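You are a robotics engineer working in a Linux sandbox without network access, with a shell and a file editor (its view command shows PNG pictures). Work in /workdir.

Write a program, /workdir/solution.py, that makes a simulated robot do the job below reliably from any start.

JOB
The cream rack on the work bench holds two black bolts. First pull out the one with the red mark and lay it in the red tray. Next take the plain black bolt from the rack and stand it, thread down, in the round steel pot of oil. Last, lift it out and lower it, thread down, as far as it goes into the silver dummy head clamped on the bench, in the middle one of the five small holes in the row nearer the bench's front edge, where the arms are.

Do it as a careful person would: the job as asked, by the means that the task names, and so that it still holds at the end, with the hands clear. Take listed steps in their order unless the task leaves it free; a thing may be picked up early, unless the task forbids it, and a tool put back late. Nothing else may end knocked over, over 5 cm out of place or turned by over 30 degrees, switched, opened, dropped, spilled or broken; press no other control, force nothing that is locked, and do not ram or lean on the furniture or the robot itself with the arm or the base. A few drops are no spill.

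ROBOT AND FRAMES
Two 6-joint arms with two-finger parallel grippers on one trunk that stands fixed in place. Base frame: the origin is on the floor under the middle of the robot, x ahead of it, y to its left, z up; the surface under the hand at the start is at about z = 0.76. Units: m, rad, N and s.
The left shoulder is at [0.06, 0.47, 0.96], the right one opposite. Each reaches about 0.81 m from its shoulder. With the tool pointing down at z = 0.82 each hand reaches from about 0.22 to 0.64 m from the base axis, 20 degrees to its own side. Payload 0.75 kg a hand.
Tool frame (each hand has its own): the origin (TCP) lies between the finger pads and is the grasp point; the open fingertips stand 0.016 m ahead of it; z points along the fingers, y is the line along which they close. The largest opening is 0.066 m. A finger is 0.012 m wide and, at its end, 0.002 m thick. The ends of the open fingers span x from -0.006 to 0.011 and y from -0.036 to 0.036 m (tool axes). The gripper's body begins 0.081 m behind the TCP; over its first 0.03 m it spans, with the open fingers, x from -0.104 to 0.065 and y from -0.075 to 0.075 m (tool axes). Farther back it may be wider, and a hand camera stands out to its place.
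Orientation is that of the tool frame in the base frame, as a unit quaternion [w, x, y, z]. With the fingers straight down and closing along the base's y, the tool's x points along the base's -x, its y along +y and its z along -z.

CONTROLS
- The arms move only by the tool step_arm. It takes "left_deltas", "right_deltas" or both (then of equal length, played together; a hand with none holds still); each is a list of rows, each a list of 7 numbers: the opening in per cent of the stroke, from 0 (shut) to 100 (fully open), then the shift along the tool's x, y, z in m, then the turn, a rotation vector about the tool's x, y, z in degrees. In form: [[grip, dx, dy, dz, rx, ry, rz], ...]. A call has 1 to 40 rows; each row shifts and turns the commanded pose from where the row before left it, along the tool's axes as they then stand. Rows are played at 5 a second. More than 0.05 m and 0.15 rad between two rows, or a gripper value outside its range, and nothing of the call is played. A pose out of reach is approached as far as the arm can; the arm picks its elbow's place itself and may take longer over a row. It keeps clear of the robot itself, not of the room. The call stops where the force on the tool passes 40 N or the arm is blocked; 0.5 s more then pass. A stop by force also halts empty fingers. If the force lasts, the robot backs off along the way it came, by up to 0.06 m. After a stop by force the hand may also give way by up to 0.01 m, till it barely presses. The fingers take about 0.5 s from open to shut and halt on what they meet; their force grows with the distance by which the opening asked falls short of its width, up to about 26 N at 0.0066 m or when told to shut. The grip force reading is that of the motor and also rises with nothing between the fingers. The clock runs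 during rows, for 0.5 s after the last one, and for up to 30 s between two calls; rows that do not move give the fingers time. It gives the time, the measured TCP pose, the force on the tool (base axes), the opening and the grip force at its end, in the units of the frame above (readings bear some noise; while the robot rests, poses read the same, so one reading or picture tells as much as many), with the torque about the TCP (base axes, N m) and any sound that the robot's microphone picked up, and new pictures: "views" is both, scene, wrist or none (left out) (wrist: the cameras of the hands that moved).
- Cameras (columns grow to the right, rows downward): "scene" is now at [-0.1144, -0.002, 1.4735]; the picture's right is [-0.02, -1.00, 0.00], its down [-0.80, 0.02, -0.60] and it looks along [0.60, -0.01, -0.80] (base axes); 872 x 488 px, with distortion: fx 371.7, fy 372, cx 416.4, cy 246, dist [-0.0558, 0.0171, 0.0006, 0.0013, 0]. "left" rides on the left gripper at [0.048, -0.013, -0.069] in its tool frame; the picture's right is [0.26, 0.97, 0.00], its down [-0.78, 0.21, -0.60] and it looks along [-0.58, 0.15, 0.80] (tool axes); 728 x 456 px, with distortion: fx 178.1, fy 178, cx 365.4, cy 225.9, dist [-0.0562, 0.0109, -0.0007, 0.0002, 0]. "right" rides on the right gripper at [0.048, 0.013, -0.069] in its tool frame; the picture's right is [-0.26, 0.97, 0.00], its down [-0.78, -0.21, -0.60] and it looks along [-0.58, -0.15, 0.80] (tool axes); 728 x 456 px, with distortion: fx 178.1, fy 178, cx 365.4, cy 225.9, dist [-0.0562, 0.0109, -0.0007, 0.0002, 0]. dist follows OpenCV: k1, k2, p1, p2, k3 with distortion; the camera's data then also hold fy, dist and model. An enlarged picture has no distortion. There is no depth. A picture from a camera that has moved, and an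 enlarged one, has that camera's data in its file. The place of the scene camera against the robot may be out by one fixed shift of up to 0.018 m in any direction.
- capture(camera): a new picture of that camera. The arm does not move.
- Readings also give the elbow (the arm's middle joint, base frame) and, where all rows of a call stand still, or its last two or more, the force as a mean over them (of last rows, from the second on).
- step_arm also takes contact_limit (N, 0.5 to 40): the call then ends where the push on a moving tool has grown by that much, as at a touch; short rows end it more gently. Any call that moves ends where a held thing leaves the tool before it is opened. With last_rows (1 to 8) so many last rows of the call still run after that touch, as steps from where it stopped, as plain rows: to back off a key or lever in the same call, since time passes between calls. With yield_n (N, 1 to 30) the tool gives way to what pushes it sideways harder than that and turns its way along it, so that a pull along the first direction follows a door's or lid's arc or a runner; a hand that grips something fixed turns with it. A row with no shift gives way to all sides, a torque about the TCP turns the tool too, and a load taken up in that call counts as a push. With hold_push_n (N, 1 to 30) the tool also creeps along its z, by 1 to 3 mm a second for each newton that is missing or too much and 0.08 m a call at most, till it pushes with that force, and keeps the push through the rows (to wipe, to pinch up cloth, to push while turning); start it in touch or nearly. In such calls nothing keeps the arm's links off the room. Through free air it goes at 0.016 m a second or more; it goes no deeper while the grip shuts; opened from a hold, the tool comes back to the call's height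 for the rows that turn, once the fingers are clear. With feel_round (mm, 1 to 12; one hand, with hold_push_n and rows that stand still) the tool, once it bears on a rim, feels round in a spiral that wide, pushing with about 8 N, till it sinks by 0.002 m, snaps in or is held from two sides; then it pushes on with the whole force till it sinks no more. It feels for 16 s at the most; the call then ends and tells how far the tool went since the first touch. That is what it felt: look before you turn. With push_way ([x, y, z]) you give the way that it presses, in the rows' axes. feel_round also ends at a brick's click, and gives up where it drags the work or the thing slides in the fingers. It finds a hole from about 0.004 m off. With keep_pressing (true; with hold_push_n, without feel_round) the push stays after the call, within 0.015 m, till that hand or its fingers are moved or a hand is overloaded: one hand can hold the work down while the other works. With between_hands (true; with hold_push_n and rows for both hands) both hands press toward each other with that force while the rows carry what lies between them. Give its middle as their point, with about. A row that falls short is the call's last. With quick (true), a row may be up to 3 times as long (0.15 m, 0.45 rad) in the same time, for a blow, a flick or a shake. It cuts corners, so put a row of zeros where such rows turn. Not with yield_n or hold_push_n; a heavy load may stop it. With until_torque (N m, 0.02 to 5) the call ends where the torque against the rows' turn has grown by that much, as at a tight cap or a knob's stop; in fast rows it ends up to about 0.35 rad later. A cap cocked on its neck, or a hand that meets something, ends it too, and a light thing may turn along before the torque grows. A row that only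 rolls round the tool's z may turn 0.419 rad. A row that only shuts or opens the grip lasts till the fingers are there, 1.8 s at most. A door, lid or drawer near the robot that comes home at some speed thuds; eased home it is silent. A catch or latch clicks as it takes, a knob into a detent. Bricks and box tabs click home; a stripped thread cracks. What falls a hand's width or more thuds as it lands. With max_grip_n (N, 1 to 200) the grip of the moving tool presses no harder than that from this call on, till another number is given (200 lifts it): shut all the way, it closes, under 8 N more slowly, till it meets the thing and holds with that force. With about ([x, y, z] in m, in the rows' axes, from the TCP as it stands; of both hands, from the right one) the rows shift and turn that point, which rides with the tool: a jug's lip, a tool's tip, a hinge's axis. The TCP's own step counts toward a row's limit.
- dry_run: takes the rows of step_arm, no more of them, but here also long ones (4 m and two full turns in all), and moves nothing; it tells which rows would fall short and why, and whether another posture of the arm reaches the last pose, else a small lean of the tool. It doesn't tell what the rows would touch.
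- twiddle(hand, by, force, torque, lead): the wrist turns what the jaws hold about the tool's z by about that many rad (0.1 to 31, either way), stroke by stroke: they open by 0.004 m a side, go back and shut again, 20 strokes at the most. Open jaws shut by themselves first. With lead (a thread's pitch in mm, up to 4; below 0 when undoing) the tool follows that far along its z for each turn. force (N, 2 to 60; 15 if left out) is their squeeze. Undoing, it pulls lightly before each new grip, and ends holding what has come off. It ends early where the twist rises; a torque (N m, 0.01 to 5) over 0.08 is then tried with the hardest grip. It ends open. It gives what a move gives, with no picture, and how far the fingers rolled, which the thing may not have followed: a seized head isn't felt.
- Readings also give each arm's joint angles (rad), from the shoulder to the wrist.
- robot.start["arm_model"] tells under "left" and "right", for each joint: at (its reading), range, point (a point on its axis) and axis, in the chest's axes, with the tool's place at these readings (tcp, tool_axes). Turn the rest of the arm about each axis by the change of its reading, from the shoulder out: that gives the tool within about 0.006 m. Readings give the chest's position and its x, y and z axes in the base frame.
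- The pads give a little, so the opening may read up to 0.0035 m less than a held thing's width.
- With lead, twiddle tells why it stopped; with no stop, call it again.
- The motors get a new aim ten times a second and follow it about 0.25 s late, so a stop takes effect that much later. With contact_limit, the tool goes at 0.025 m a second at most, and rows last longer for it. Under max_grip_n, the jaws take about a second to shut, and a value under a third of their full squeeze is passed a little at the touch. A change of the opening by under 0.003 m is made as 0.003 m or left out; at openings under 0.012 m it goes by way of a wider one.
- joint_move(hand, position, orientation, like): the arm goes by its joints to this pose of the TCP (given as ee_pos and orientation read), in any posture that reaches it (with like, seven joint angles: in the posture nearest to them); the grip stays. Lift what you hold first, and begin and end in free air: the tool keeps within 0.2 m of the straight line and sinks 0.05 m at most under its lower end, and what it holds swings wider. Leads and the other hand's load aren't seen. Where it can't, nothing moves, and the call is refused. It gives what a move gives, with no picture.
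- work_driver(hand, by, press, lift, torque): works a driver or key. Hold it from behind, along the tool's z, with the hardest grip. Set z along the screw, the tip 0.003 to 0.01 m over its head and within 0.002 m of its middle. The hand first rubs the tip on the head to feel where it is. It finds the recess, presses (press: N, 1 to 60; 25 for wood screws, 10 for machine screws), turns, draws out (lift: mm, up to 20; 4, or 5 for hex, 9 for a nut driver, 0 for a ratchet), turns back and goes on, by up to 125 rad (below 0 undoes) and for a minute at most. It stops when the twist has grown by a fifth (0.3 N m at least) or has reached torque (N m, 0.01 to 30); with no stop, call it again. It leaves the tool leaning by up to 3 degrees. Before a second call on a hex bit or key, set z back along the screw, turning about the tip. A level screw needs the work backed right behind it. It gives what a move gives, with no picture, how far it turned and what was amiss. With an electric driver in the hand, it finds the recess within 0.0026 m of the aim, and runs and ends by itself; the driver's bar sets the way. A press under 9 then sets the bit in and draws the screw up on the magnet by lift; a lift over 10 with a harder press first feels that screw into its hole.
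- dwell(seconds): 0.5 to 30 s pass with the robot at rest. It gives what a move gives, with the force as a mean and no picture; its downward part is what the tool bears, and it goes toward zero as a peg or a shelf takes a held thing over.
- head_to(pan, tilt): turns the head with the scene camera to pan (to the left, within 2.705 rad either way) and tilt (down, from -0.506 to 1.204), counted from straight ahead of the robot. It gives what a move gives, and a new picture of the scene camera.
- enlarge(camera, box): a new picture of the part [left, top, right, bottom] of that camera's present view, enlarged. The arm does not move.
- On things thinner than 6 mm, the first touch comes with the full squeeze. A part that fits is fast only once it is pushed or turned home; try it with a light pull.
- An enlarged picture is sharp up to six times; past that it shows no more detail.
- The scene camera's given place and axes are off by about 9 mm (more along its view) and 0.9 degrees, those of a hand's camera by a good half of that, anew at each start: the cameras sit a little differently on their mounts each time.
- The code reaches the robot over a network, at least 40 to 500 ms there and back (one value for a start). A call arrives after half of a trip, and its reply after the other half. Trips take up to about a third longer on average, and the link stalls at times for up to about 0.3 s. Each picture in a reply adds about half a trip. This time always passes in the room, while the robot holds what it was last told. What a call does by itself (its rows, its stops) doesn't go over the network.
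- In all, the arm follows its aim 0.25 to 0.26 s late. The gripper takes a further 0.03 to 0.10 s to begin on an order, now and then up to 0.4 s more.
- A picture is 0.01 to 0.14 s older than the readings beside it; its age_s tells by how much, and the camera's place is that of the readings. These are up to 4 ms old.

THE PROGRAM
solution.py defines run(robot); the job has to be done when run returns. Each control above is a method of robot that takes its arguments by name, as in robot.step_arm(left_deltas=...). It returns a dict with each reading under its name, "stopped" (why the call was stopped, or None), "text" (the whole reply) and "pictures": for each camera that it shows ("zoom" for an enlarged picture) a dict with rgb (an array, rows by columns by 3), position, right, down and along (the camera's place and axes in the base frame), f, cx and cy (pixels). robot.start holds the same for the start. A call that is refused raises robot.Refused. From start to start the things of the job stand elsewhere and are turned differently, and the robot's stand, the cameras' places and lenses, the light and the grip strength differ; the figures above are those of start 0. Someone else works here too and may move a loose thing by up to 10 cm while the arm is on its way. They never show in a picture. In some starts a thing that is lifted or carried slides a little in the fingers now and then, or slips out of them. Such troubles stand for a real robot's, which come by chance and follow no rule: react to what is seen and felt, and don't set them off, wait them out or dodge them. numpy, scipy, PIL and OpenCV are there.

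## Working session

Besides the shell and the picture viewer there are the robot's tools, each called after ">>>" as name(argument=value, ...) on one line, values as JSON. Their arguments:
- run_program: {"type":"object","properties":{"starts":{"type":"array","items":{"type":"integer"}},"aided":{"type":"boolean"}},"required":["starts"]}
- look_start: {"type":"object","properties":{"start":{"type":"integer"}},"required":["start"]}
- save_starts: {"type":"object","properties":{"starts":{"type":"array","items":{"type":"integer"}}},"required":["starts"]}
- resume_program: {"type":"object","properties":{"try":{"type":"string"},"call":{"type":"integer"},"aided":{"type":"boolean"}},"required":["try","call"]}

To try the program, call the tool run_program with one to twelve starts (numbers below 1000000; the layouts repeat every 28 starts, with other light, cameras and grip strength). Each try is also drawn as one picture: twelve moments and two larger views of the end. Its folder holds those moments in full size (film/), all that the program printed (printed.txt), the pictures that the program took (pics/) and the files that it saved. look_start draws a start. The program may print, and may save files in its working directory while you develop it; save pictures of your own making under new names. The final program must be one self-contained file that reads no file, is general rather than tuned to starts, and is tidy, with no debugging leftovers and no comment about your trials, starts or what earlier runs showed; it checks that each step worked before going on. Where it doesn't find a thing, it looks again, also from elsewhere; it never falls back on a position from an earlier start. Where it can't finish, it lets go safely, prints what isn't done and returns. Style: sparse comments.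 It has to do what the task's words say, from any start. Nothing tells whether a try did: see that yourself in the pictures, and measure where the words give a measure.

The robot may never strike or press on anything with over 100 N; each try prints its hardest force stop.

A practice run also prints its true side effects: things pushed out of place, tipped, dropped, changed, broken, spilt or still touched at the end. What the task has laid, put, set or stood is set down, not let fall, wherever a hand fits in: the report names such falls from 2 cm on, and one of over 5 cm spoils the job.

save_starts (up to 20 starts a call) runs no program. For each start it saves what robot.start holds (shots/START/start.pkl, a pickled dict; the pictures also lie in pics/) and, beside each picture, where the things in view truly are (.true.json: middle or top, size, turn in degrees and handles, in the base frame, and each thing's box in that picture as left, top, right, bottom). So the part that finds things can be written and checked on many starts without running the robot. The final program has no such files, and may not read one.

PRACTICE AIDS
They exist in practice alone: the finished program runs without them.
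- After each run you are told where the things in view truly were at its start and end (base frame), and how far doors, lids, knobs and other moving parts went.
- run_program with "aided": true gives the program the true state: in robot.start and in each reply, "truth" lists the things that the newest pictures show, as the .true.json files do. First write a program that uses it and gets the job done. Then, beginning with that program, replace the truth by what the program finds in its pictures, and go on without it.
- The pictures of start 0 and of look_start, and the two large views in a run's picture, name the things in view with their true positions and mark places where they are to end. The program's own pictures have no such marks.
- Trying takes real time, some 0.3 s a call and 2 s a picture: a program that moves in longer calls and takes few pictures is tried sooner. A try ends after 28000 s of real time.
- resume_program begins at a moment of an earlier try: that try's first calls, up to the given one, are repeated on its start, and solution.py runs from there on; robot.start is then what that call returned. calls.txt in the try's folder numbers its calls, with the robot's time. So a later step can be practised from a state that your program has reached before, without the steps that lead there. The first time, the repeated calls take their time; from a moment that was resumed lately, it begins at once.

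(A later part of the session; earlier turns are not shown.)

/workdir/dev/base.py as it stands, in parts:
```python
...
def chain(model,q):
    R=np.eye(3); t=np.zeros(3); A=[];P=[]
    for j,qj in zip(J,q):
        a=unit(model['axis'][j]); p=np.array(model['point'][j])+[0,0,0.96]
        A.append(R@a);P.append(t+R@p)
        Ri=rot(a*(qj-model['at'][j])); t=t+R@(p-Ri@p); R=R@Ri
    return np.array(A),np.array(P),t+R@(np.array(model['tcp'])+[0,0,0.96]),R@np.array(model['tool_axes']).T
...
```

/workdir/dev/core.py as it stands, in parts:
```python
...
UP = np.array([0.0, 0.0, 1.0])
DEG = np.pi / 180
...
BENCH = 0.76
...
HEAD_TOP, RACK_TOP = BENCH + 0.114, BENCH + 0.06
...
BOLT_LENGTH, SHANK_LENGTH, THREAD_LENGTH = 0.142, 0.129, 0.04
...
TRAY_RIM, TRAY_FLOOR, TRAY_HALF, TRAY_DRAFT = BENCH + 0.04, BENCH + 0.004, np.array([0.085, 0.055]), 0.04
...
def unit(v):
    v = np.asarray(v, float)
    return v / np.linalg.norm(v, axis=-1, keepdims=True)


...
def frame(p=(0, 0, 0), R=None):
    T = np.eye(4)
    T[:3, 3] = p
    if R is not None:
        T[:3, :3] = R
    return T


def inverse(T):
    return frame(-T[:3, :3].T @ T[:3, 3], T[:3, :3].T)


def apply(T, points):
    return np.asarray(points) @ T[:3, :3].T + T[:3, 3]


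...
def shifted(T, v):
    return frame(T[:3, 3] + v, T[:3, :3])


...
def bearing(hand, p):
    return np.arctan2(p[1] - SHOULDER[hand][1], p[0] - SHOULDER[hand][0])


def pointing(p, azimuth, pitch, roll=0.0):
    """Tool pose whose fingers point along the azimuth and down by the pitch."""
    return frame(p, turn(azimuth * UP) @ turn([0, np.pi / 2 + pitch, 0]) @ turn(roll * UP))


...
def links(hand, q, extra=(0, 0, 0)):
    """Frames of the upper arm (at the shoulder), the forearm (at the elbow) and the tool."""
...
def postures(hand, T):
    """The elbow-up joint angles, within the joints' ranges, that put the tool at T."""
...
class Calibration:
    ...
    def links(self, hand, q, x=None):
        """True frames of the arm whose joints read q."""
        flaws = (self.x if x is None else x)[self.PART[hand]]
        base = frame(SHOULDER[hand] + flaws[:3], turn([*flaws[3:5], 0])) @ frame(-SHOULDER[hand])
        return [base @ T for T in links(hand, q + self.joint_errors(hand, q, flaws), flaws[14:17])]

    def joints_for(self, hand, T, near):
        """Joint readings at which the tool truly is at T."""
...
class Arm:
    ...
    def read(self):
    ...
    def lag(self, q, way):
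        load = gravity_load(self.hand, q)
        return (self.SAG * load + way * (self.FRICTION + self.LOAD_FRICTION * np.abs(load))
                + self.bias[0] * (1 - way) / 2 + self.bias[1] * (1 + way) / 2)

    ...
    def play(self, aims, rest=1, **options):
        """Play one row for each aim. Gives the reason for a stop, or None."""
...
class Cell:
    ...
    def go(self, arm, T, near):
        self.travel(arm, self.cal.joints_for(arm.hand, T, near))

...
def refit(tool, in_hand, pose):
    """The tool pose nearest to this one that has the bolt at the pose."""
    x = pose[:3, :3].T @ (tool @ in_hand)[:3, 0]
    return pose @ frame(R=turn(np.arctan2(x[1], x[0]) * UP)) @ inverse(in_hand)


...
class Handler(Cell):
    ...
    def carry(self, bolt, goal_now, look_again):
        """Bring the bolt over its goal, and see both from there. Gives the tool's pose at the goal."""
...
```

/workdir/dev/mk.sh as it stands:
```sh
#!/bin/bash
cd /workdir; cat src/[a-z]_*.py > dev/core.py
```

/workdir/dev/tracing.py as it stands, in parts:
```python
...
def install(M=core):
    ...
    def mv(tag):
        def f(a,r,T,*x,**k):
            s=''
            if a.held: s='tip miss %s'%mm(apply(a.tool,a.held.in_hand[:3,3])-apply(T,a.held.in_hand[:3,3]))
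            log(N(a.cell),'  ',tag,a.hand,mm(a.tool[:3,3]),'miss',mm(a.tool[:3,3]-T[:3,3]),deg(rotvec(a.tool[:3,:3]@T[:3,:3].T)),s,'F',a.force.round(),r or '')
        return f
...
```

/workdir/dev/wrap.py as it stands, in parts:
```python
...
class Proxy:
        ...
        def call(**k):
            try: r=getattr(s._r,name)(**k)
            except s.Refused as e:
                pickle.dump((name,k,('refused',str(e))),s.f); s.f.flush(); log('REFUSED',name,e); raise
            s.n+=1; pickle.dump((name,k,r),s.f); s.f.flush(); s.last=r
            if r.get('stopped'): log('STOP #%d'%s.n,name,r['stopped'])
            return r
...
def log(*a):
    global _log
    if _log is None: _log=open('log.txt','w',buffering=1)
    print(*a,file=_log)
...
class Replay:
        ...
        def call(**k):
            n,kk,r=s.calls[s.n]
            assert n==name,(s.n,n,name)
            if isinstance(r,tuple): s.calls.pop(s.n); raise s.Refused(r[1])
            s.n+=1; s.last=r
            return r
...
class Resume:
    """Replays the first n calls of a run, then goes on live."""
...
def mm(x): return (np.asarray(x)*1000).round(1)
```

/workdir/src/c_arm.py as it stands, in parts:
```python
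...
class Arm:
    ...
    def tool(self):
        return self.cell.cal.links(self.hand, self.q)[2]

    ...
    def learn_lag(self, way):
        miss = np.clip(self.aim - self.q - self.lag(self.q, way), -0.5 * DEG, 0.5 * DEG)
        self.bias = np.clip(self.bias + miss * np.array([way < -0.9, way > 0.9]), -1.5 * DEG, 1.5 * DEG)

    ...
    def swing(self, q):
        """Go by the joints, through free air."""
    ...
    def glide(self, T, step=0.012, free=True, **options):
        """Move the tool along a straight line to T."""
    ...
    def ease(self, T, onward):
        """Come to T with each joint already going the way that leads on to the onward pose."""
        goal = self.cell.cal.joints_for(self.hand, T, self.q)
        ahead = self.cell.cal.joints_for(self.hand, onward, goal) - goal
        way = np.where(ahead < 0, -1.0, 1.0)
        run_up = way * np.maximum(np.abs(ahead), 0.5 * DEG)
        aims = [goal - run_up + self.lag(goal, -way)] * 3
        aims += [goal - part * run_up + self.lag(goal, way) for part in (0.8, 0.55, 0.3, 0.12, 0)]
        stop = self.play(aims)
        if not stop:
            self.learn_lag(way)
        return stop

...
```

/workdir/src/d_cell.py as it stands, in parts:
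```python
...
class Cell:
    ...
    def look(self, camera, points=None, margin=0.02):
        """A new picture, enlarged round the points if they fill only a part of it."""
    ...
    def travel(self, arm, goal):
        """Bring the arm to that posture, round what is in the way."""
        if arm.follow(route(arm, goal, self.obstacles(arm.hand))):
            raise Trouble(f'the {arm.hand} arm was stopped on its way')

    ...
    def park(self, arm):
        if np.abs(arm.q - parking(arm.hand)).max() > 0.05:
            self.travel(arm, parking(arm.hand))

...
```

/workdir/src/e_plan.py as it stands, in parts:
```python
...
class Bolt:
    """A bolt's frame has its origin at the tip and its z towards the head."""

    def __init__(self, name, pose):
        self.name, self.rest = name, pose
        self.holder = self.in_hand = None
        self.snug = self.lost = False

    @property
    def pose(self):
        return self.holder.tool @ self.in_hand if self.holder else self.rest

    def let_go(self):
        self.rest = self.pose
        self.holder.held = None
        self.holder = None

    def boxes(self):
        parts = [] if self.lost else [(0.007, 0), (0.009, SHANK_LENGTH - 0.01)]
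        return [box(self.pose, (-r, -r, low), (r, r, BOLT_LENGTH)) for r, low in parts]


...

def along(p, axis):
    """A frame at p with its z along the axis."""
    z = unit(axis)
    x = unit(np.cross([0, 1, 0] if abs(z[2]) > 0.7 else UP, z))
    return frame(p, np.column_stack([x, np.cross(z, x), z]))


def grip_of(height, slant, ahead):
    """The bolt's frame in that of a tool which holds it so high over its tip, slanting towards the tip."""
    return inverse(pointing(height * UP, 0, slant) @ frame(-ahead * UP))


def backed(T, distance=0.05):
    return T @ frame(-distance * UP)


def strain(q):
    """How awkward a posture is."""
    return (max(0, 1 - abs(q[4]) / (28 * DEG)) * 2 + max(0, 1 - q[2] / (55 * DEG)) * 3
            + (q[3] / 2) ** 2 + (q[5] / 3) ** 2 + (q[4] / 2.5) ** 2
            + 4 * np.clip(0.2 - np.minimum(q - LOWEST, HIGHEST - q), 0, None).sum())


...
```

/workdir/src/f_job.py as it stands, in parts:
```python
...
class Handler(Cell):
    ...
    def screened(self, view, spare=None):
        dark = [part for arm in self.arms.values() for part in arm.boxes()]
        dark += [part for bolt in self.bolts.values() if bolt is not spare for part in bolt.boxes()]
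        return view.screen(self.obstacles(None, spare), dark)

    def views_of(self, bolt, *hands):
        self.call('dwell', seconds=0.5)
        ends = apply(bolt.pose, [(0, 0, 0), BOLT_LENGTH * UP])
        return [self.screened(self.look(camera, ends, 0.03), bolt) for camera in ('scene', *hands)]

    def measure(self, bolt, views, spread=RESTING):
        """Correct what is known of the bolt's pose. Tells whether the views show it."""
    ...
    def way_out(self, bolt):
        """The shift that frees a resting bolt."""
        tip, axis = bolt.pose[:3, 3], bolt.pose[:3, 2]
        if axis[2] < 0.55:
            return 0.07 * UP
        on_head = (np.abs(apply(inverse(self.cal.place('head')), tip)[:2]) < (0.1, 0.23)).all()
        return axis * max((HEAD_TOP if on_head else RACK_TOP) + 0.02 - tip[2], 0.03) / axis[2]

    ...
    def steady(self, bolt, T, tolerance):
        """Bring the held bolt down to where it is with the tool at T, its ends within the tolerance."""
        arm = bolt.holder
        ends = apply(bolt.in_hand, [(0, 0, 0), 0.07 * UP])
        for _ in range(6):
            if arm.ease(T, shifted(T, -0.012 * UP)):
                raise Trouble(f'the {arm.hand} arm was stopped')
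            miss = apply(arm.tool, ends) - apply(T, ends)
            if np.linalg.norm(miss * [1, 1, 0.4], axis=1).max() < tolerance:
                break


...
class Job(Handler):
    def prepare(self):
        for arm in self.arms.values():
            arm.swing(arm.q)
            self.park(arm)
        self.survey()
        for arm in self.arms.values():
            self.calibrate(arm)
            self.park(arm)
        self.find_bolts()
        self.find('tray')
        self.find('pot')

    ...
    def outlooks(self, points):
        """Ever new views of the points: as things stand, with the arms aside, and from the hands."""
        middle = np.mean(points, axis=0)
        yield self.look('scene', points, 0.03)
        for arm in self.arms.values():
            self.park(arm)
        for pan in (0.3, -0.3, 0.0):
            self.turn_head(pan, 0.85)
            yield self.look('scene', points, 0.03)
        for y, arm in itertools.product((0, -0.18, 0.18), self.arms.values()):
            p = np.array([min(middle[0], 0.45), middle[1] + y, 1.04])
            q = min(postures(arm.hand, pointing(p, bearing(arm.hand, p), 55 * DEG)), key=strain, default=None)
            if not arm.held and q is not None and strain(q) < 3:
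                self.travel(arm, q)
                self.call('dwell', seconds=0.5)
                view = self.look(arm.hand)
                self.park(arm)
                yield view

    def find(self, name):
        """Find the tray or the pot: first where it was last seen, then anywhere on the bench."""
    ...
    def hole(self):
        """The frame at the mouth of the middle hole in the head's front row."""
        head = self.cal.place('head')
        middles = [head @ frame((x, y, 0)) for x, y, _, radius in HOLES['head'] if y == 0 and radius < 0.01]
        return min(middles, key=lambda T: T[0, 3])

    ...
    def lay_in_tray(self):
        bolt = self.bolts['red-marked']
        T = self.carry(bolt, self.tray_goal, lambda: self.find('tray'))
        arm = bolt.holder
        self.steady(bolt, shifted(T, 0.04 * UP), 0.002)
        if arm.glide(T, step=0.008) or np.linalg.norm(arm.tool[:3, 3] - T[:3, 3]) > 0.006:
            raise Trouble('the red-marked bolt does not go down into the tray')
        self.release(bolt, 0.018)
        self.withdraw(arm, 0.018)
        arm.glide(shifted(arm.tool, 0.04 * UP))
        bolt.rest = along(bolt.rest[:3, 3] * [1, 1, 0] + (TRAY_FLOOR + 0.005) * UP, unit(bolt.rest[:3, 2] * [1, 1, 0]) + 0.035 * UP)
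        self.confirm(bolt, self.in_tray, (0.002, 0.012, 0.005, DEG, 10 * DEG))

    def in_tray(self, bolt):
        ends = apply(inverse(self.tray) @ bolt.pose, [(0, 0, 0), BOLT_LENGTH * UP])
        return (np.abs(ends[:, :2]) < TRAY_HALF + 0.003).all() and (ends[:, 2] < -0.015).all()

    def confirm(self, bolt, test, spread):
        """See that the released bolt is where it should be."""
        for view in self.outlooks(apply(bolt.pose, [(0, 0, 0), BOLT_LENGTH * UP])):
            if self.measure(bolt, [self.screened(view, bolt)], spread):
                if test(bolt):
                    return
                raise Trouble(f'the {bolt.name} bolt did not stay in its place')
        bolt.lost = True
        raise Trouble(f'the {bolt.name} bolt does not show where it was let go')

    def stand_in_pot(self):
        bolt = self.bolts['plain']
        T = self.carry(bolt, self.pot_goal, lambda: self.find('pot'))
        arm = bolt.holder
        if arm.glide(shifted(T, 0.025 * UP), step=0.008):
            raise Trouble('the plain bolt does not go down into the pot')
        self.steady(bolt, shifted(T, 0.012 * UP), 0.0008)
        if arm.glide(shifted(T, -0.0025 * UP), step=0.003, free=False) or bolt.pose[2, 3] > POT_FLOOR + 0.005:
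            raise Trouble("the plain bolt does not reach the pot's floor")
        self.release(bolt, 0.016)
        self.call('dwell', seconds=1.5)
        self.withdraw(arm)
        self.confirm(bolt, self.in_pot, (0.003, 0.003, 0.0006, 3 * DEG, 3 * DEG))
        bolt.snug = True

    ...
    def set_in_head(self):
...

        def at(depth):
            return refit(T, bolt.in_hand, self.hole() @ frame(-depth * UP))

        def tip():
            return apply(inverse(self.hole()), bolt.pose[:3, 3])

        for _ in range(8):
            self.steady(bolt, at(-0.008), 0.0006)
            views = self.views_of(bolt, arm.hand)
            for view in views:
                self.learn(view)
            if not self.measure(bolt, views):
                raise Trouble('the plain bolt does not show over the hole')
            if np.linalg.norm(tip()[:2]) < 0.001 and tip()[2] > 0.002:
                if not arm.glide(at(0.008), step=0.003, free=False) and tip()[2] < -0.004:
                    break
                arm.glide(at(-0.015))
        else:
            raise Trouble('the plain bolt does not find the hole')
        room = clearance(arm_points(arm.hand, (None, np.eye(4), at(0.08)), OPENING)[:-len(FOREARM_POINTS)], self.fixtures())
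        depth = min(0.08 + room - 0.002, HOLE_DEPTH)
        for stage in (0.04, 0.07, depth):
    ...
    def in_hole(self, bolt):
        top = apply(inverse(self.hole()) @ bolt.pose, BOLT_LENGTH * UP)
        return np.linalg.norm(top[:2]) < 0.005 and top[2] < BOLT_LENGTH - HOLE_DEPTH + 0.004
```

View /workdir/tmp/m.png

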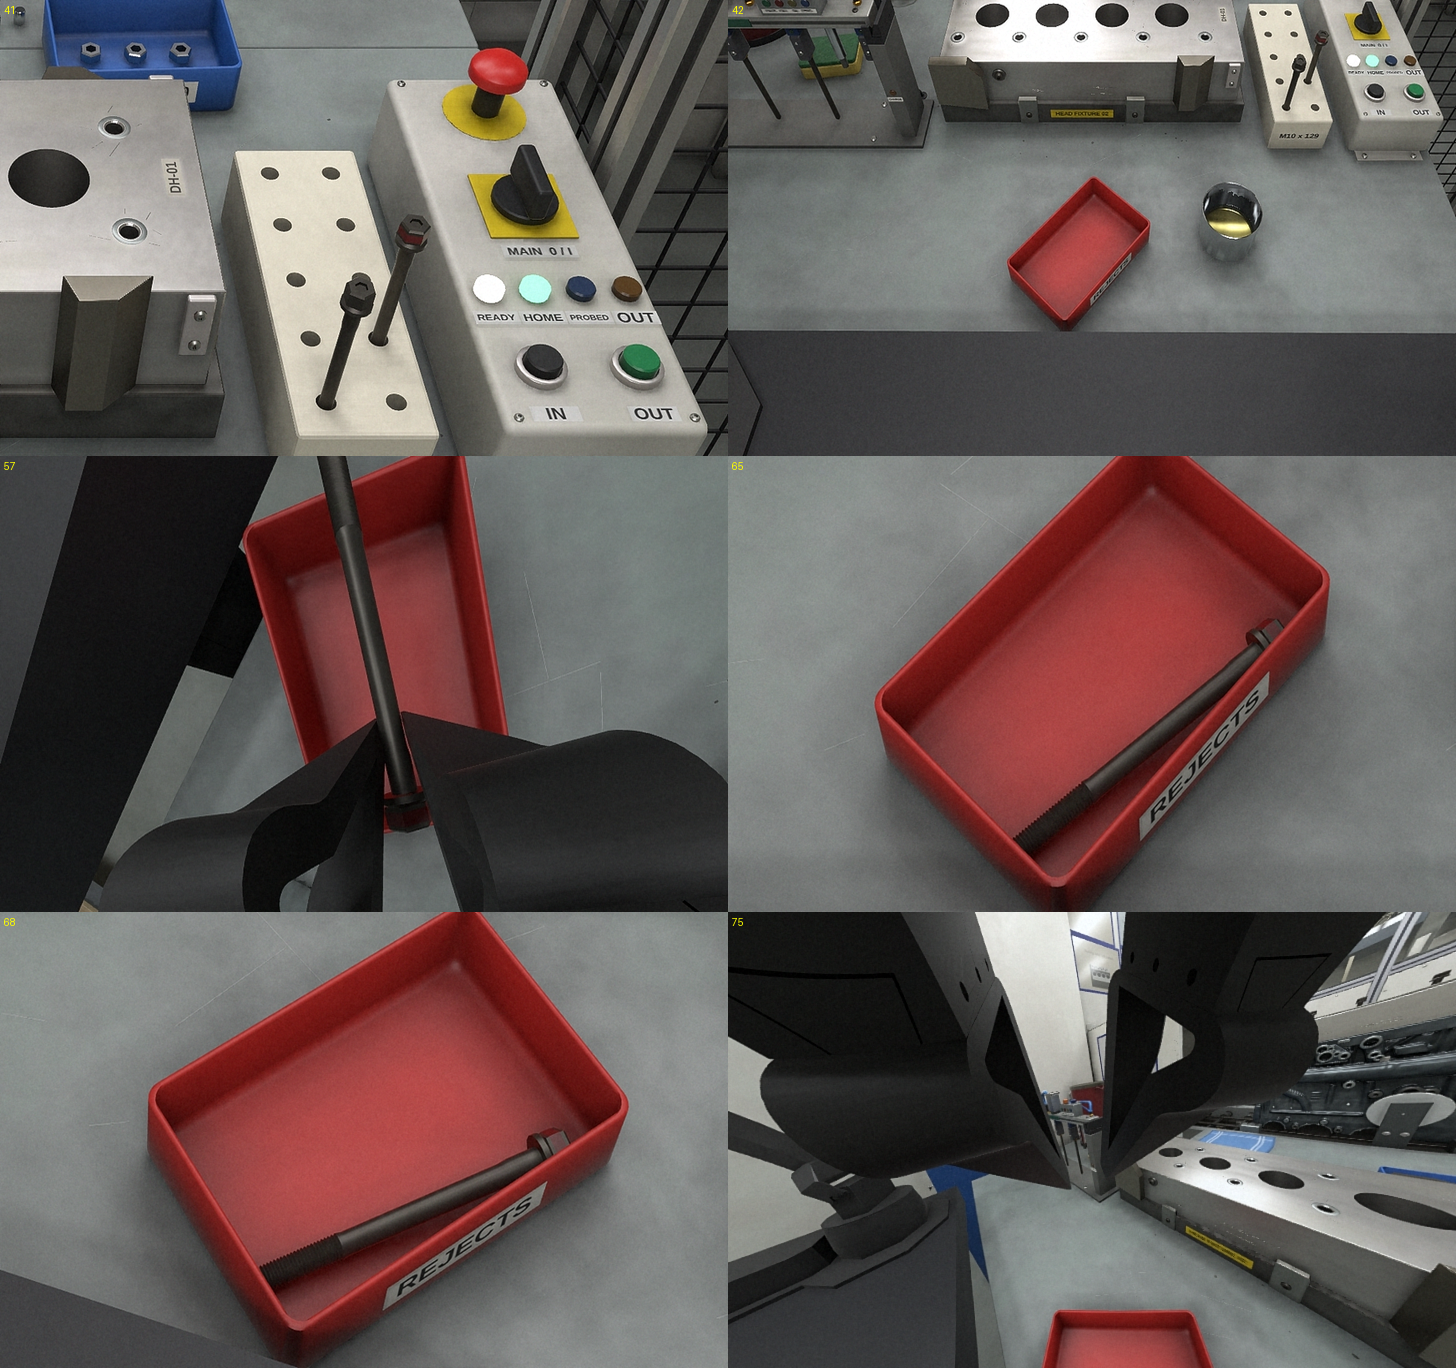

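```bash
cd /workdir; python - <<'E'
p='/workdir/src/f_job.py'; s=open(p).read()
s=s.replace('''        for y, arm in itertools.product((0, -0.18, 0.18), self.arms.values()):
            p = np.array([min(middle[0], 0.45), middle[1] + y, 1.04])
            q = min(postures(arm.hand, pointing(p, bearing(arm.hand, p), 55 * DEG)), key=strain, default=None)
            if not arm.held and q is not None and strain(q) < 3:
                self.travel(arm, q)
                self.call('dwell', seconds=0.5)
''','''        for arm in self.arms.values():
            poses = [backed(pointing(middle, bearing(arm.hand, middle), pitch * DEG), 0.26) for pitch in (95, 80, 65)]
            q = next((q for T in poses for q in postures(arm.hand, T) if strain(q) < 2), None)
            if not arm.held and q is not None:
                self.travel(arm, q)
                self.call('dwell', seconds=0.5)
''')
s=s.replace('''        bolt.rest = along(bolt.rest[:3, 3] * [1, 1, 0] + (TRAY_FLOOR + 0.005) * UP, unit(bolt.rest[:3, 2] * [1, 1, 0]) + 0.035 * UP)
        self.confirm(bolt, self.in_tray, (0.002, 0.012, 0.005, DEG, 10 * DEG))
''','''        way = self.tray[:3, 0] * np.sign(self.tray[:3, 0] @ bolt.pose[:3, 2])
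        bolt.rest = lying(self.tray[:3, 3] + (TRAY_FLOOR - TRAY_RIM) * UP, way)
        self.confirm(bolt, self.in_tray, (0.001, 0.025, 0.006, DEG, 12 * DEG), arm.hand)
''')
s=s.replace('''    def confirm(self, bolt, test, spread):
        """See that the released bolt is where it should be."""
        for view in self.outlooks(apply(bolt.pose, [(0, 0, 0), BOLT_LENGTH * UP])):
            if self.measure(bolt, [self.screened(view, bolt)], spread):
''','''    def confirm(self, bolt, test, spread, *hands):
        """See that the released bolt is where it should be."""
        views = self.views_of(bolt, *hands)
        for more in itertools.chain([None], self.outlooks(bolt.ends)):
            if self.measure(bolt, [self.screened(more, bolt)] if more else views, spread):
''')
s=s.replace('''        ends = apply(bolt.pose, [(0, 0, 0), BOLT_LENGTH * UP])
        return [self.screened(self.look(camera, ends, 0.03), bolt)''','''        return [self.screened(self.look(camera, bolt.ends, 0.035), bolt)''')
s=s.replace("ends = apply(inverse(self.tray) @ bolt.pose, [(0, 0, 0), BOLT_LENGTH * UP])","ends = apply(inverse(self.tray), bolt.ends)")
s=s.replace("(0.003, 0.003, 0.0006, 3 * DEG, 3 * DEG))","(0.003, 0.003, 0.0006, 3 * DEG, 3 * DEG), arm.hand)")
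s=s.replace("top = apply(inverse(self.hole()) @ bolt.pose, BOLT_LENGTH * UP)","top = apply(inverse(self.hole()), bolt.ends[1])")
open(p,'w').write(s)
p='/workdir/src/e_plan.py'; s=open(p).read()
s=s.replace('''    def let_go(self):''','''    @property
    def ends(self):
        return apply(self.pose, [(0, 0, 0), BOLT_LENGTH * UP])

    def let_go(self):''')
a=s.index('def along'); b=s.index('def grip_of')
s=s[:a]+'''def lying(p, way):
    """The frame of a bolt that lies on a level surface at p, with its head that way."""
    return pointing(p + 0.0075 * UP, np.arctan2(way[1], way[0]), -2 * DEG) @ frame(-BOLT_LENGTH / 2 * UP)


'''+s[b:]
open(p,'w').write(s)
p='/workdir/dev/tracing.py'; s=open(p).read()
s=s.replace("""'F',a.force.round(),r or '')""","""'F',a.force.round(),'lag',(a.aim-a.q).__mul__(1/DEG).round(2),r or '')""")
open(p,'w').write(s)
E
bash dev/mk.sh
cat > dev/go.sh <<'E'
#!/bin/bash
# go.sh [RUN CALL]: write the dev stub
cd /workdir; bash dev/mk.sh
if [ -n "$1" ]; then R="wrap.Resume(robot,'$1',$2)"; else R=robot; fi
cat > solution.py <<F
import sys; sys.path.insert(0,'/workdir/dev')
import wrap, core, tracing
tracing.install()
def run(robot):
    core.run(wrap.Proxy($R))
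F
E
cat > src/g_run.py <<'E'


def run(robot):
    j=Job(robot)
    j.prepare(); j.lay_in_tray(); j.stand_in_pot(); j.set_in_head(); print('done')
E
bash dev/go.sh 018_start0 64
```

```text
(no output)
```

>>> resume_program(try="018_start0", call=64, aided=true)

```text
start 0: the program ran to its end; ended at 333 s after 73 calls; force stops 0; side effects: none; picture: runs/019_start0/film.png
truly, at the start (base frame, m): red-marked reject bolt middle [0.55, -0.312, 0.837], turned 48.0 degrees; reject tray top [0.302, 0.04, 0.764], turned -42.0 degrees; head bolt middle [0.5, -0.268, 0.837], turned -90.0 degrees; steel oil pot middle [0.335, -0.163, 0.79], turned -160.0 degrees; black run-in button middle [0.515, -0.402, 0.836], slid to -0.0 (shut 0.0, open 0.004); green run-out button middle [0.515, -0.462, 0.836], slid to -0.0 (shut 0.0, open 0.004); red parts tray middle [0.302, 0.04, 0.78], turned -42.0 degrees; bolt rack middle [0.6, -0.29, 0.79], turned -90.0 degrees; main switch middle [0.655, -0.432, 0.844], turned to 90.0 degrees (shut 0.0, open 90.0); dummy head on the bench middle [0.63, 0.033, 0.843], turned -90.0 degrees; probe tool zero button middle [0.518, 0.403, 1.016], slid to -0.0 (shut 0.0, open 0.004)
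truly, at the end (base frame, m): red-marked reject bolt middle [0.276, 0.021, 0.771], turned -142.0 degrees; reject tray top [0.302, 0.04, 0.764], turned -42.0 degrees; head bolt middle [0.582, 0.045, 0.843], turned -41.0 degrees; steel oil pot middle [0.335, -0.163, 0.79], turned -160.0 degrees; probe tool zero button middle [0.518, 0.403, 1.016], slid to -0.0 (shut 0.0, open 0.004); probe tool slide switch middle [0.518, 0.447, 1.016], slid to 0.0 (shut 0.0, open 0.012); multi-probe tool middle [0.531, 0.535, 0.973], turned -90.0 degrees; right seat foot middle [0.52, 0.391, 0.89], slid to -0.0 (shut 0.0, open 0.003); fourth probe middle [0.52, 0.439, 0.845], slid to -0.0 (shut 0.0, open 0.014); black run-in button middle [0.515, -0.402, 0.836], slid to -0.0 (shut 0.0, open 0.004); green run-out button middle [0.515, -0.462, 0.836], slid to -0.0 (shut 0.0, open 0.004); third probe middle [0.52, 0.535, 0.845], slid to -0.0 (shut 0.0, open 0.014); second probe middle [0.52, 0.631, 0.845], slid to -0.0 (shut 0.0, open 0.014); left seat foot middle [0.52, 0.679, 0.89], slid to -0.0 (shut 0.0, open 0.003)
truly, parts that move: black run-in button slides from 0 (shut) to 4 (open) mm: -0 at the start, -0 to -0 on the way, -0 at the end; green run-out button slides from 0 (shut) to 4 (open) mm: -0 at the start, -0 to -0 on the way, -0 at the end; main switch turns from 0 (shut) to 90 (open) degrees: 90 at the start, 90 to 90 on the way, 90 at the end; probe tool zero button slides from 0 (shut) to 4 (open) mm: -0 at the start, -0 to -0 on the way, -0 at the end; probe tool slide switch slides from 0 (shut) to 12 (open) mm: 0 at the start, 0 to 0 on the way, 0 at the end; right seat foot slides from 0 (shut) to 3 (open) mm: -0 at the start, -0 to -0 on the way, -0 at the end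; fourth probe slides from 0 (shut) to 14 (open) mm: -0 at the start, -0 to -0 on the way, -0 at the end; third probe slides from 0 (shut) to 14 (open) mm: -0 at the start, -0 to -0 on the way, -0 at the end
done
```

```bash
cd /workdir; sed -n '/^#49/,$p' runs/019_start0/log.txt | cut -c1-250
```

```text
#49    ease right [ 535.8 -348.9  903.3] miss [ 1.4 -1.   0.8] [-0.  -0.1  0.1]  F [-14.  -0.   4.] lag [ 0.29 -0.4  -0.34  0.76 -0.35 -0.42] 
#50    glide right [ 544.8 -317.3  880.8] miss [-1.  -0.7  0.4] [-0.1 -0.1  0.1]  F [-15.  -2.   4.] lag [ 0.38 -0.23 -0.59  0.79 -0.35 -0.16] 
#51   grip right 0 -> 0.0087
#51 seized red-marked centre [ 547.7 -312.2  836.8] tilt 0.8 grip h 115.1 slant 34.0 ahead 3.9 y 0.0
#52    glide right [ 545.2 -317.3  951.9] miss [-0.5 -0.3 -2.9] [-0.3  0.3  0.4] tip miss [-1.1 -0.8 -2.9] F [  0.   0. -10.] lag [ 0.11 -2.81 -0.52  0.31  0.16  0.32] 
#54   travel right [52. 47. 63. 28. 70. 84.] [331.  14. 842.]
#57 measure True [21.5 32. ] red-marked centre [298.3  44.6 834.9] tilt 84.8 grip h 116.0 slant 33.5 ahead 2.6 y 1.3 truth(#57) [299.  44. 834.] tilt 85
#58 found tray [301.8  40.6] -42.0 [(58, [0.302, 0.04, 0.78], -42.0)]
#59    ease right [330.2  13.2 829.6] miss [-2.3  1.4 -2.7] [0.3 0.1 0.2] tip miss [-2.6  1.2 -2.1] F [ -8. -11.   2.] lag [ 0.19 -0.56 -0.23  0.31  0.1   0.32] 
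#60    ease right [332.   10.2 831.6] miss [-0.5 -1.5 -0.7] [-0.5  0.2 -0.1] tip miss [-0.3 -1.5 -1.1] F [-2. -5.  4.] lag [ 0.19 -0.59 -0.24  0.57 -0.33 -0.12] 
#61    glide right [334.1  13.8 795. ] miss [1.6 2.  2.7] [ 0.5 -0.4 -0.1] tip miss [1.9 2.3 2.8] F [4. 5. 4.] lag [ 0.05 -0.44 -0.02  0.45 -0.07 -0.05] 
#62   grip right 0.018 -> 0.0179
#63    glide right [352.3  -2.4 841.7] miss [ 1.2 -0.4  3.5] [ 0.6 -0.  -0.1]  F [-2. -1. -8.] lag [ 0.08 -2.92 -0.94 -0.21  0.3   0.74] 
#64    glide right [353.3  -3.2 881.8] miss [ 1.  -0.8  0.1] [-0.3 -0.3 -0.4]  F [-0. -1. -9.] lag [ 0.12 -2.73 -1.15  0.2   0.53  0.32] 
#67 measure True [21. 41.] red-marked centre [277.8  17.8 771.5] tilt 87.8 truth(#67) [276.  21. 771.] tilt 88
#67 == stand_in_pot t 171.5
#67 == pick_up t 171.5
#67 seize right cost 1.5 h 96.1 slant 35.0 az 0.0 [ 36.  21. 123.  68. -32. -42.]
#68   grip right 0.028 -> 0.0279
#70   travel right [ 42.  12. 130.  75. -35. -45.] [ 455. -267.  887.]
#73 measure True [14.4 22. ] plain centre [ 499.4 -268.3  837.1] tilt 0.3 truth(#73) [ 500. -268.  837.] tilt 0
#74    ease right [ 465.2 -265.9  883.5] miss [ 0.5  2.6 -1.5] [ 0.3 -0.1 -0. ]  F [-10.  -6.   4.] lag [-0.19 -0.54 -0.69  0.23  0.47 -0.4 ] 
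#75    glide right [ 497.9 -268.1  863.2] miss [0.2 0.4 1. ] [ 0.2 -0.  -0. ]  F [-12.  -6.   5.] lag [-0.15 -0.46 -0.65  0.24  0.28 -0.27] 
#76   grip right 0 -> 0.0087
#76 seized plain centre [ 499.4 -268.   837.1] tilt 0.7 grip h 97.0 slant 35.1 ahead 0.4 y -0.0
#77    glide right [ 498.5 -268.8  930.8] miss [-0.2 -0.5 -6.2] [0.1 0.7 0.2] tip miss [-1.4 -0.4 -6.2] F [  1.  -1. -10.] lag [ 0.27 -2.3  -0.94  0.53 -0.76 -0.51] 
#78   travel right [ 36.  -2. 136. -84. -29.  61.] [ 335. -164.  935.]
#81 measure True [19.1 34. ] plain centre [ 336.2 -163.5  910.2] tilt 0.6 grip h 96.1 slant 35.7 ahead 0.7 y -0.2 truth(#81) [ 337. -164.  910.] tilt 2
#82 found pot [ 332.  -162.3] 0.0 [(82, [0.335, -0.163, 0.79], -160.0)]
#83    glide right [ 332.9 -161.8  885.7] miss [2.  1.  0.7] [ 0.2 -0.3 -0. ] tip miss [2.5 1.4 0.7] F [3. 2. 7.] lag [ 0.24 -0.52  0.29  0.25 -0.17  0.06] 
#84    ease right [ 330.1 -163.5  872.4] miss [-0.8 -0.7  0.3] [-0.1 -0.  -0.1] tip miss [-0.7 -0.9  0.3] F [2. 2. 6.] lag [ 0.15 -0.28  0.06  0.03 -0.37  0.11] 
#85    ease right [ 331.4 -164.1  872.6] miss [ 0.5 -1.2  0.5] [-0.1 -0.2  0. ] tip miss [ 0.8 -1.4  0.5] F [3. 2. 6.] lag [ 0.37 -0.11 -0.03  0.28 -0.38  0.17] 
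#86    ease right [ 330.5 -162.4  871.3] miss [-0.4  0.4 -0.8] [ 0.1  0.  -0.1] tip miss [-0.4  0.6 -0.8] F [2. 1. 4.] lag [ 0.23 -0.27 -0.12 -0.41 -0.27  0.71] 
#87    glide right [ 332.2 -163.   859.8] miss [ 1.2 -0.1  2.2] [ 0.3  0.  -0.1] tip miss [1.2 0.4 2.2] F [-2. -0.  9.] lag [ 0.11 -0.02 -0.05  0.32 -0.19  0.01] 
#88   grip right 0.016 -> 0.0156
#90   grip right 0.028 -> 0.0275
#91    glide right [ 322.  -200.4  890.9] miss [3.6 0.6 1.8] [ 0.1 -0.7  0. ]  F [10.  9. -8.] lag [ 0.07 -1.83  0.34  0.29 -0.17  0.29] 
#94 measure True [17.2 30. ] plain centre [ 332.3 -162.6  834.3] tilt 0.5 truth(#94) [ 335. -163.  835.] tilt 0
#94 == set_in_head t 230.6
#94 == pick_up t 230.6
#95   travel right [ 12. -30. 111.  -0.  89.   0.] [ 286. -421. 1100.]
#95 seize left cost 2.7 h 114.8 slant 34.0 az -40.3 [-75.  50.  64.  62.  32. -79.]
#96   grip left 0.028 -> 0.0281
#97   travel left [-76.  40.  76.  64.  33. -86.] [ 299. -132.  906.]
#100 measure True [13. 21.] plain centre [ 332.8 -161.5  832.9] tilt 0.9 truth(#100) [ 335. -163.  835.] tilt 0
#101    ease left [ 304.6 -139.2  901.9] miss [ 0.1 -0.8  2.4] [ 0.1  0.2 -0. ]  F [-6. 16.  3.] lag [ 0.14 -0.42 -0.44  0.88 -0.5  -0.82] 
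#102    glide left [ 328.4 -159.   875.7] miss [-1.4  0.4 -1.1] [ 0.1  0.3 -0. ]  F [-6. 19.  4.] lag [ 0.22 -0.4  -0.67  0.63 -0.48 -0.29] 
#103   grip left 0 -> 0.0088
#103 seized plain centre [ 331.2 -163.3  832.9] tilt 0.7 grip h 113.9 slant 34.0 ahead 3.7 y 0.0
#104    glide left [ 330.4 -160.6  950.9] miss [ 1.5  0.2 -1.6] [-0.1 -0.3  0.4] tip miss [ 2.2  0.1 -1.6] F [-0. -0. -9.] lag [ 0.17 -3.5  -0.68 -0.35  0.04  0.71] 
#105   travel left [-31.  36.  63. -42.  37.  51.] [ 581.   49. 1009.]
#108 measure True [27. 40.] plain centre [585.6  44.8 965.6] tilt 0.8 grip h 114.0 slant 35.0 ahead 4.9 y 1.5 truth(#108) [586.  46. 966.] tilt 1
#109    ease left [576.5  49.1 991.7] miss [-0.3  0.8 -4.4] [0.3 0.  0.1] tip miss [-0.4  1.5 -4.4] F [-1.  0.  5.] lag [-0.14 -0.39 -0.43 -0.17 -0.16 -0.03] 
#110    ease left [577.1  46.4 996.4] miss [ 0.3 -1.9  0.3] [ 0.2  0.  -0. ] tip miss [ 0.2 -1.6  0.3] F [ 3. -1.  4.] lag [ 0.02 -0.71  0.33 -0.87 -0.44  0.71] 
#111    ease left [578.2  49.8 996.9] miss [1.4 1.6 0.9] [-0.   0.1 -0. ] tip miss [1.2 1.5 0.9] F [ 3. -0.  6.] lag [-0.22 -0.76  0.4  -0.62 -0.8   0.42] 
#112    ease left [577.3  47.8 995.8] miss [ 0.5 -0.4 -0.3] [-0.1 -0.2  0.3] tip miss [ 0.8 -0.6 -0.3] F [1. 2. 4.] lag [-0.12 -0.75  0.22 -0.65 -0.25  0.57] 
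#113    ease left [575.5  47.7 997.4] miss [-1.3 -0.5  1.3] [ 0.2 -0.2 -0.2] tip miss [-1.  -0.2  1.3] F [ 3. -0.  5.] lag [-0.   -0.54  0.17 -0.96 -0.44  0.62] 
#114    ease left [577.1  49.3 994.7] miss [ 0.3  1.  -1.4] [0.1 0.3 0. ] tip miss [-0.3  1.1 -1.4] F [ 3. -1.  4.] lag [-0.13 -0.62  0.14 -0.91 -0.63  0.67] 
#117   learn scene True
#117   learn left True
#117 measure True [26.7 39. ] plain centre [581.   44.8 951.4] tilt 0.7 grip h 112.9 slant 34.6 ahead 4.8 y 0.8 truth(#117) [582.  46. 951.] tilt 0
#118    ease left [577.4  47.5 996. ] miss [ 0.2 -0.7  1. ] [-0.1  0.1  0.2] tip miss [ 0.1 -1.   1.1] F [ 3. -1.  5.] lag [-0.05 -0.64  0.32 -1.1  -0.59  1.14] 
#119    ease left [577.2  48.5 995.6] miss [-0.   0.3  0.6] [-0.1 -0.3  0.1] tip miss [0.6 0.1 0.6] F [ 3. -1.  5.] lag [-0.04 -0.43 -0.07 -0.76 -0.14  0.63] 
#120    ease left [577.   47.8 991.8] miss [-0.3 -0.4 -3.2] [ 0.1 -0.  -0.1] tip miss [-0.2 -0.2 -3.2] F [ 4. -2.  6.] lag [-0.   -0.61 -0.35 -0.35  0.14  0.03] 
#121    ease left [576.7  46.4 997.8] miss [-0.6 -1.8  2.8] [-0.3 -0.2 -0.4] tip miss [-0.2 -2.4  2.8] F [ 1. -0.  3.] lag [ 0.06 -0.61  0.01  0.05 -0.1  -0.24] 
#122    ease left [578.3  50.3 995. ] miss [1.1 2.1 0. ] [0.4 0.4 0.6] tip miss [ 0.3  2.8 -0.1] F [ 3. -1.  5.] lag [-0.02 -0.57  0.22 -1.24 -0.38  1.34] 
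#123    ease left [577.4  47.8 992.8] miss [ 0.2 -0.4 -2.1] [-0.   0.4 -0.1] tip miss [-0.5 -0.4 -2.1] F [ 3. -0.  4.] lag [-0.07 -0.89  0.46 -0.32 -0.63  0.34] 
#126   learn scene True
#126   learn left True
#126 measure True [26.7 39. ] plain centre [581.6  43.1 950. ] tilt 0.3 grip h 113.4 slant 34.6 ahead 4.8 y 1.1 truth(#126) [582.  45. 950.] tilt 0
#127    glide left [577.1  48.6 980.2] miss [-0.1  0.9  0.8] [0.1 0.1 0.2] tip miss [-0.3  1.1  0.8] F [ 3. -1.  6.] lag [ 0.04 -0.71  0.39 -0.84 -0.66  0.98] 
#128    glide left [577.1  48.4 948.3] miss [-0.1  0.7  0.8] [ 0.2 -0.2  0.1] tip miss [0.3 1.  0.8] F [ 4. -1.  4.] lag [ 0.11 -0.66  0.22 -0.69 -0.33  0.54] 
#129    glide left [576.6  48.  918.8] miss [-0.6  0.2  1.3] [ 0.2 -0.3 -0.2] tip miss [0.  0.6 1.4] F [ 3. -1.  5.] lag [ 0.16 -0.66  0.3  -0.51 -0.54  0.16] 
#130    glide left [576.6  48.6 893.6] miss [-0.6  0.9  1.2] [ 0.1 -0.3 -0.2] tip miss [0.  1.1 1.3] F [ 3. -3.  4.] lag [ 0.06 -0.61  0.12 -0.07 -0.52 -0.3 ] 
#131   grip left 0.028 -> 0.0279
#133   grip left 0.036 -> 0.0359
#134    glide left [556.2  84.2 922.6] miss [0.2 0.2 0.7] [ 0.1 -0.1 -0. ]  F [ 16. -11.  -5.] lag [ 0.21 -3.11  0.56 -0.71  0.11  0.67] 
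#135   travel left [-12. -29. 111.   0.  89.  -0.] [ 289.  422. 1097.]
#137 measure True [5.4 7. ] plain centre [581.5  43.7 841. ] tilt 0.1 truth(#137) [582.  45. 843.] tilt 0
```

```bash
cd /workdir; cat > solution.py <<'E'
import sys; sys.path.insert(0,'/workdir/dev')
import wrap, core, tracing
from core import *
from wrap import *
def run(robot):
    r=wrap.Proxy(wrap.Resume(robot,'019_start0',108)); j=Job(r)
    j.prepare(); j.lay_in_tray(); j.stand_in_pot(); b=j.bolts['plain']
    T=j.carry(b,j.hole_goal,lambda:None); a=b.holder
    T=refit(T,b.in_hand,j.hole()@frame(0.015*UP))
    goal=j.cal.joints_for(a.hand,T,a.q); ahead=j.cal.joints_for(a.hand,shifted(T,-0.012*UP),goal)-goal
    way=np.where(ahead<0,-1.,1.); log('ahead',(ahead/DEG).round(2))
    for name,least,scale,parts,rest in (('fast',0.5,1,(0.8,0.55,0.3,0.12,0),1),('slow',0.5,1,np.linspace(1,0,14),1),('long',1.0,2,np.linspace(1,0,16)**1.5,1),('rest',0.5,1,(0.8,0.55,0.3,0.12,0),6),('lin',1.0,1,np.linspace(1,0,5),1)):
        L=[];E=[]
        for k in range(7):
            run_up=way*np.maximum(np.abs(ahead)*scale,least*DEG)
            off=np.random.default_rng(k).normal(0,0.08*DEG,6)
            aims=[goal-run_up+a.lag(goal,-way)]*3+[goal+off-p*run_up+a.lag(goal,way) for p in parts]
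            a.play(aims,rest=rest); L.append((a.aim-a.q)/DEG)
            E.append(mm(apply(a.tool,b.in_hand[:3,3])-apply(j.cal.links(a.hand,goal+off)[2],b.in_hand[:3,3])))
        log(name,'lag',np.mean(L,0).round(2),'sd',np.std(L,0).round(2),'tip',np.mean(E,0).round(1),'sd',np.std(E,0).round(1))
E
```

```text
(no output)
```

>>> resume_program(try="019_start0", call=108)

```text
start 0: the program ran to its end; ended at 435 s after 35 calls; force stops 0; side effects: bolt is still touched; bolt does not stay where it was left; picture: runs/020_start0/film.png
truly, at the start (base frame, m): red-marked reject bolt middle [0.55, -0.312, 0.837], turned 48.0 degrees; reject tray top [0.302, 0.04, 0.764], turned -42.0 degrees; head bolt middle [0.5, -0.268, 0.837], turned -90.0 degrees; steel oil pot middle [0.335, -0.163, 0.79], turned -160.0 degrees; black run-in button middle [0.515, -0.402, 0.836], slid to -0.0 (shut 0.0, open 0.004); green run-out button middle [0.515, -0.462, 0.836], slid to -0.0 (shut 0.0, open 0.004); red parts tray middle [0.302, 0.04, 0.78], turned -42.0 degrees; bolt rack middle [0.6, -0.29, 0.79], turned -90.0 degrees; main switch middle [0.655, -0.432, 0.844], turned to 90.0 degrees (shut 0.0, open 90.0); dummy head on the bench middle [0.63, 0.033, 0.843], turned -90.0 degrees; probe tool zero button middle [0.518, 0.403, 1.016], slid to -0.0 (shut 0.0, open 0.004)
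truly, at the end (base frame, m): red-marked reject bolt middle [0.276, 0.021, 0.771], turned -142.0 degrees; reject tray top [0.302, 0.04, 0.764], turned -42.0 degrees; head bolt middle [0.583, 0.046, 0.952], turned -40.0 degrees; steel oil pot middle [0.335, -0.163, 0.79], turned -160.0 degrees; dummy head on the bench middle [0.63, 0.033, 0.843], turned -90.0 degrees; fifth probe middle [0.52, 0.343, 0.845], slid to -0.0 (shut 0.0, open 0.014); black run-in button middle [0.515, -0.402, 0.836], slid to -0.0 (shut 0.0, open 0.004); green run-out button middle [0.515, -0.462, 0.836], slid to -0.0 (shut 0.0, open 0.004); red parts tray middle [0.302, 0.04, 0.78], turned -42.0 degrees; probe tool zero button middle [0.518, 0.403, 1.016], slid to -0.0 (shut 0.0, open 0.004); right seat foot middle [0.52, 0.391, 0.89], slid to -0.0 (shut 0.0, open 0.003); paint brush middle [0.885, 0.16, 0.768], turned -86.0 degrees; bolt rack middle [0.6, -0.29, 0.79], turned -90.0 degrees; probe tool slide switch middle [0.518, 0.447, 1.016], slid to 0.0 (shut 0.0, open 0.012); fourth probe middle [0.52, 0.439, 0.845], slid to -0.0 (shut 0.0, open 0.014); steel dowel middle [0.95, -0.04, 0.766], turned -90.0 degrees
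truly, parts that move: black run-in button slides from 0 (shut) to 4 (open) mm: -0 at the start, -0 to -0 on the way, -0 at the end; green run-out button slides from 0 (shut) to 4 (open) mm: -0 at the start, -0 to -0 on the way, -0 at the end; main switch turns from 0 (shut) to 90 (open) degrees: 90 at the start, 90 to 90 on the way, 90 at the end; probe tool zero button slides from 0 (shut) to 4 (open) mm: -0 at the start, -0 to -0 on the way, -0 at the end; probe tool slide switch slides from 0 (shut) to 12 (open) mm: 0 at the start, 0 to 0 on the way, 0 at the end; right seat foot slides from 0 (shut) to 3 (open) mm: -0 at the start, -0 to -0 on the way, -0 at the end; fourth probe slides from 0 (shut) to 14 (open) mm: -0 at the start, -0 to -0 on the way, -0 at the end; fifth probe slides from 0 (shut) to 14 (open) mm: -0 at the start, -0 to -0 on the way, -0 at the end
```

```bash
cd /workdir; cat runs/020_start0/log.txt; head -5 runs/019_start0/calls.txt; wc -l runs/019_start0/calls.txt
```

```text
ahead [-0.    0.51  1.43 -1.84 -1.45  2.24]
fast lag [-0.12 -0.61  0.05 -0.54 -0.36  0.27] sd [0.08 0.13 0.21 0.29 0.2  0.31] tip [ 0.6  1.1 -4.1] sd [0.7 0.7 0.6]
slow lag [-0.05 -0.77 -0.27 -0.18 -0.11  0.07] sd [0.04 0.13 0.22 0.24 0.15 0.31] tip [-0.6  0.4 -7.6] sd [0.5 1.1 1.8]
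long lag [-0.05 -0.86 -0.28 -0.26 -0.1   0.1 ] sd [0.06 0.09 0.28 0.45 0.28 0.52] tip [-0.7  0.7 -8.8] sd [0.5 0.9 0.9]
rest lag [-0.04 -0.87 -0.38 -0.35 -0.    0.33] sd [0.09 0.07 0.21 0.2  0.23 0.21] tip [-0.8  0.9 -9.6] sd [0.8 0.6 1.2]
lin lag [-0.08 -0.74 -0.4  -0.15 -0.03  0.13] sd [0.06 0.16 0.3  0.16 0.27 0.16] tip [-0.7  0.8 -8. ] sd [0.7 0.4 0.1]
1 0.9 s joint_move
2 3.8 s step_arm
3 4.8 s joint_move
4 10.1 s step_arm
5 11.3 s head_to
137 runs/019_start0/calls.txt
```

```bash
cd /workdir; python - <<'E'
p='/workdir/src/c_arm.py'; s=open(p).read()
s=s.replace("np.maximum(np.abs(ahead), 0.5 * DEG)","np.maximum(np.abs(ahead), 0.7 * DEG)")
s=s.replace("(0.8, 0.55, 0.3, 0.12, 0)","(1, 0.75, 0.5, 0.25, 0)")
s=s.replace("miss = np.clip(self.aim - self.q - self.lag(self.q, way), -0.5 * DEG, 0.5 * DEG)","miss = np.clip(0.7 * (self.aim - self.q - self.lag(self.q, way)), -0.5 * DEG, 0.5 * DEG)")
open(p,'w').write(s)
p='/workdir/src/f_job.py'; s=open(p).read()
s=s.replace("np.linalg.norm(miss * [1, 1, 0.4], axis=1).max() < tolerance","np.linalg.norm(miss * [1, 1, 0.3], axis=1).max() < tolerance")
s=s.replace("self.steady(bolt, at(-0.008), 0.0006)","self.steady(bolt, at(-0.008), 0.0009)")
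s=s.replace("np.linalg.norm(tip()[:2]) < 0.001 and","np.linalg.norm(tip()[:2]) < 0.0012 and")
s=s.replace("self.steady(bolt, shifted(T, 0.012 * UP), 0.0008)","self.steady(bolt, shifted(T, 0.012 * UP), 0.0012)")
s=s.replace("self.steady(bolt, shifted(T, 0.04 * UP), 0.002)","self.steady(bolt, shifted(T, 0.04 * UP), 0.0025)")
s+='''
    def clear_hands(self):
        """Get both hands into free air, and the empty ones out of the way."""
        for arm in sorted(self.arms.values(), key=lambda arm: arm.held is not None):
            if arm.held:
                if arm.held.ends[:, 2].min() < HEAD_TOP + 0.01:
                    arm.glide(shifted(arm.tool, self.way_out(arm.held)), step=0.008)
            else:
                if arm.tool[2, 3] < 1.0:
                    arm.glide(backed(arm.tool))
                self.park(arm)
                arm.swing(arm.q)

    def recover(self):
        self.clear_hands()
        self.find('tray')
        self.find('pot')
        for bolt in self.bolts.values():
            if bolt.lost:
                self.look('scene', [(x, y, BENCH) for x in (0.2, 0.75) for y in (-0.45, 0.45)])
                self.look('scene', bolt.ends, 0.15)
                raise SystemExit
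'''
open(p,'w').write(s)
open('/workdir/src/g_run.py','w').write('''

def run(robot):
    job = Job(robot)
    job.prepare()
    for step in (job.lay_in_tray, job.stand_in_pot, job.set_in_head):
        for attempt in range(4):
            try:
                if attempt:
                    job.recover()
                step()
                break
            except Trouble as trouble:
                print(trouble)
        else:
            return print('not done')
    print('done')
''')
p='/workdir/dev/tracing.py'; s=open(p).read()
s=s.replace("""'lag',(a.aim-a.q).__mul__(1/DEG).round(2),""","")
open(p,'w').write(s)
E
bash dev/go.sh
```

```text
(no output)
```

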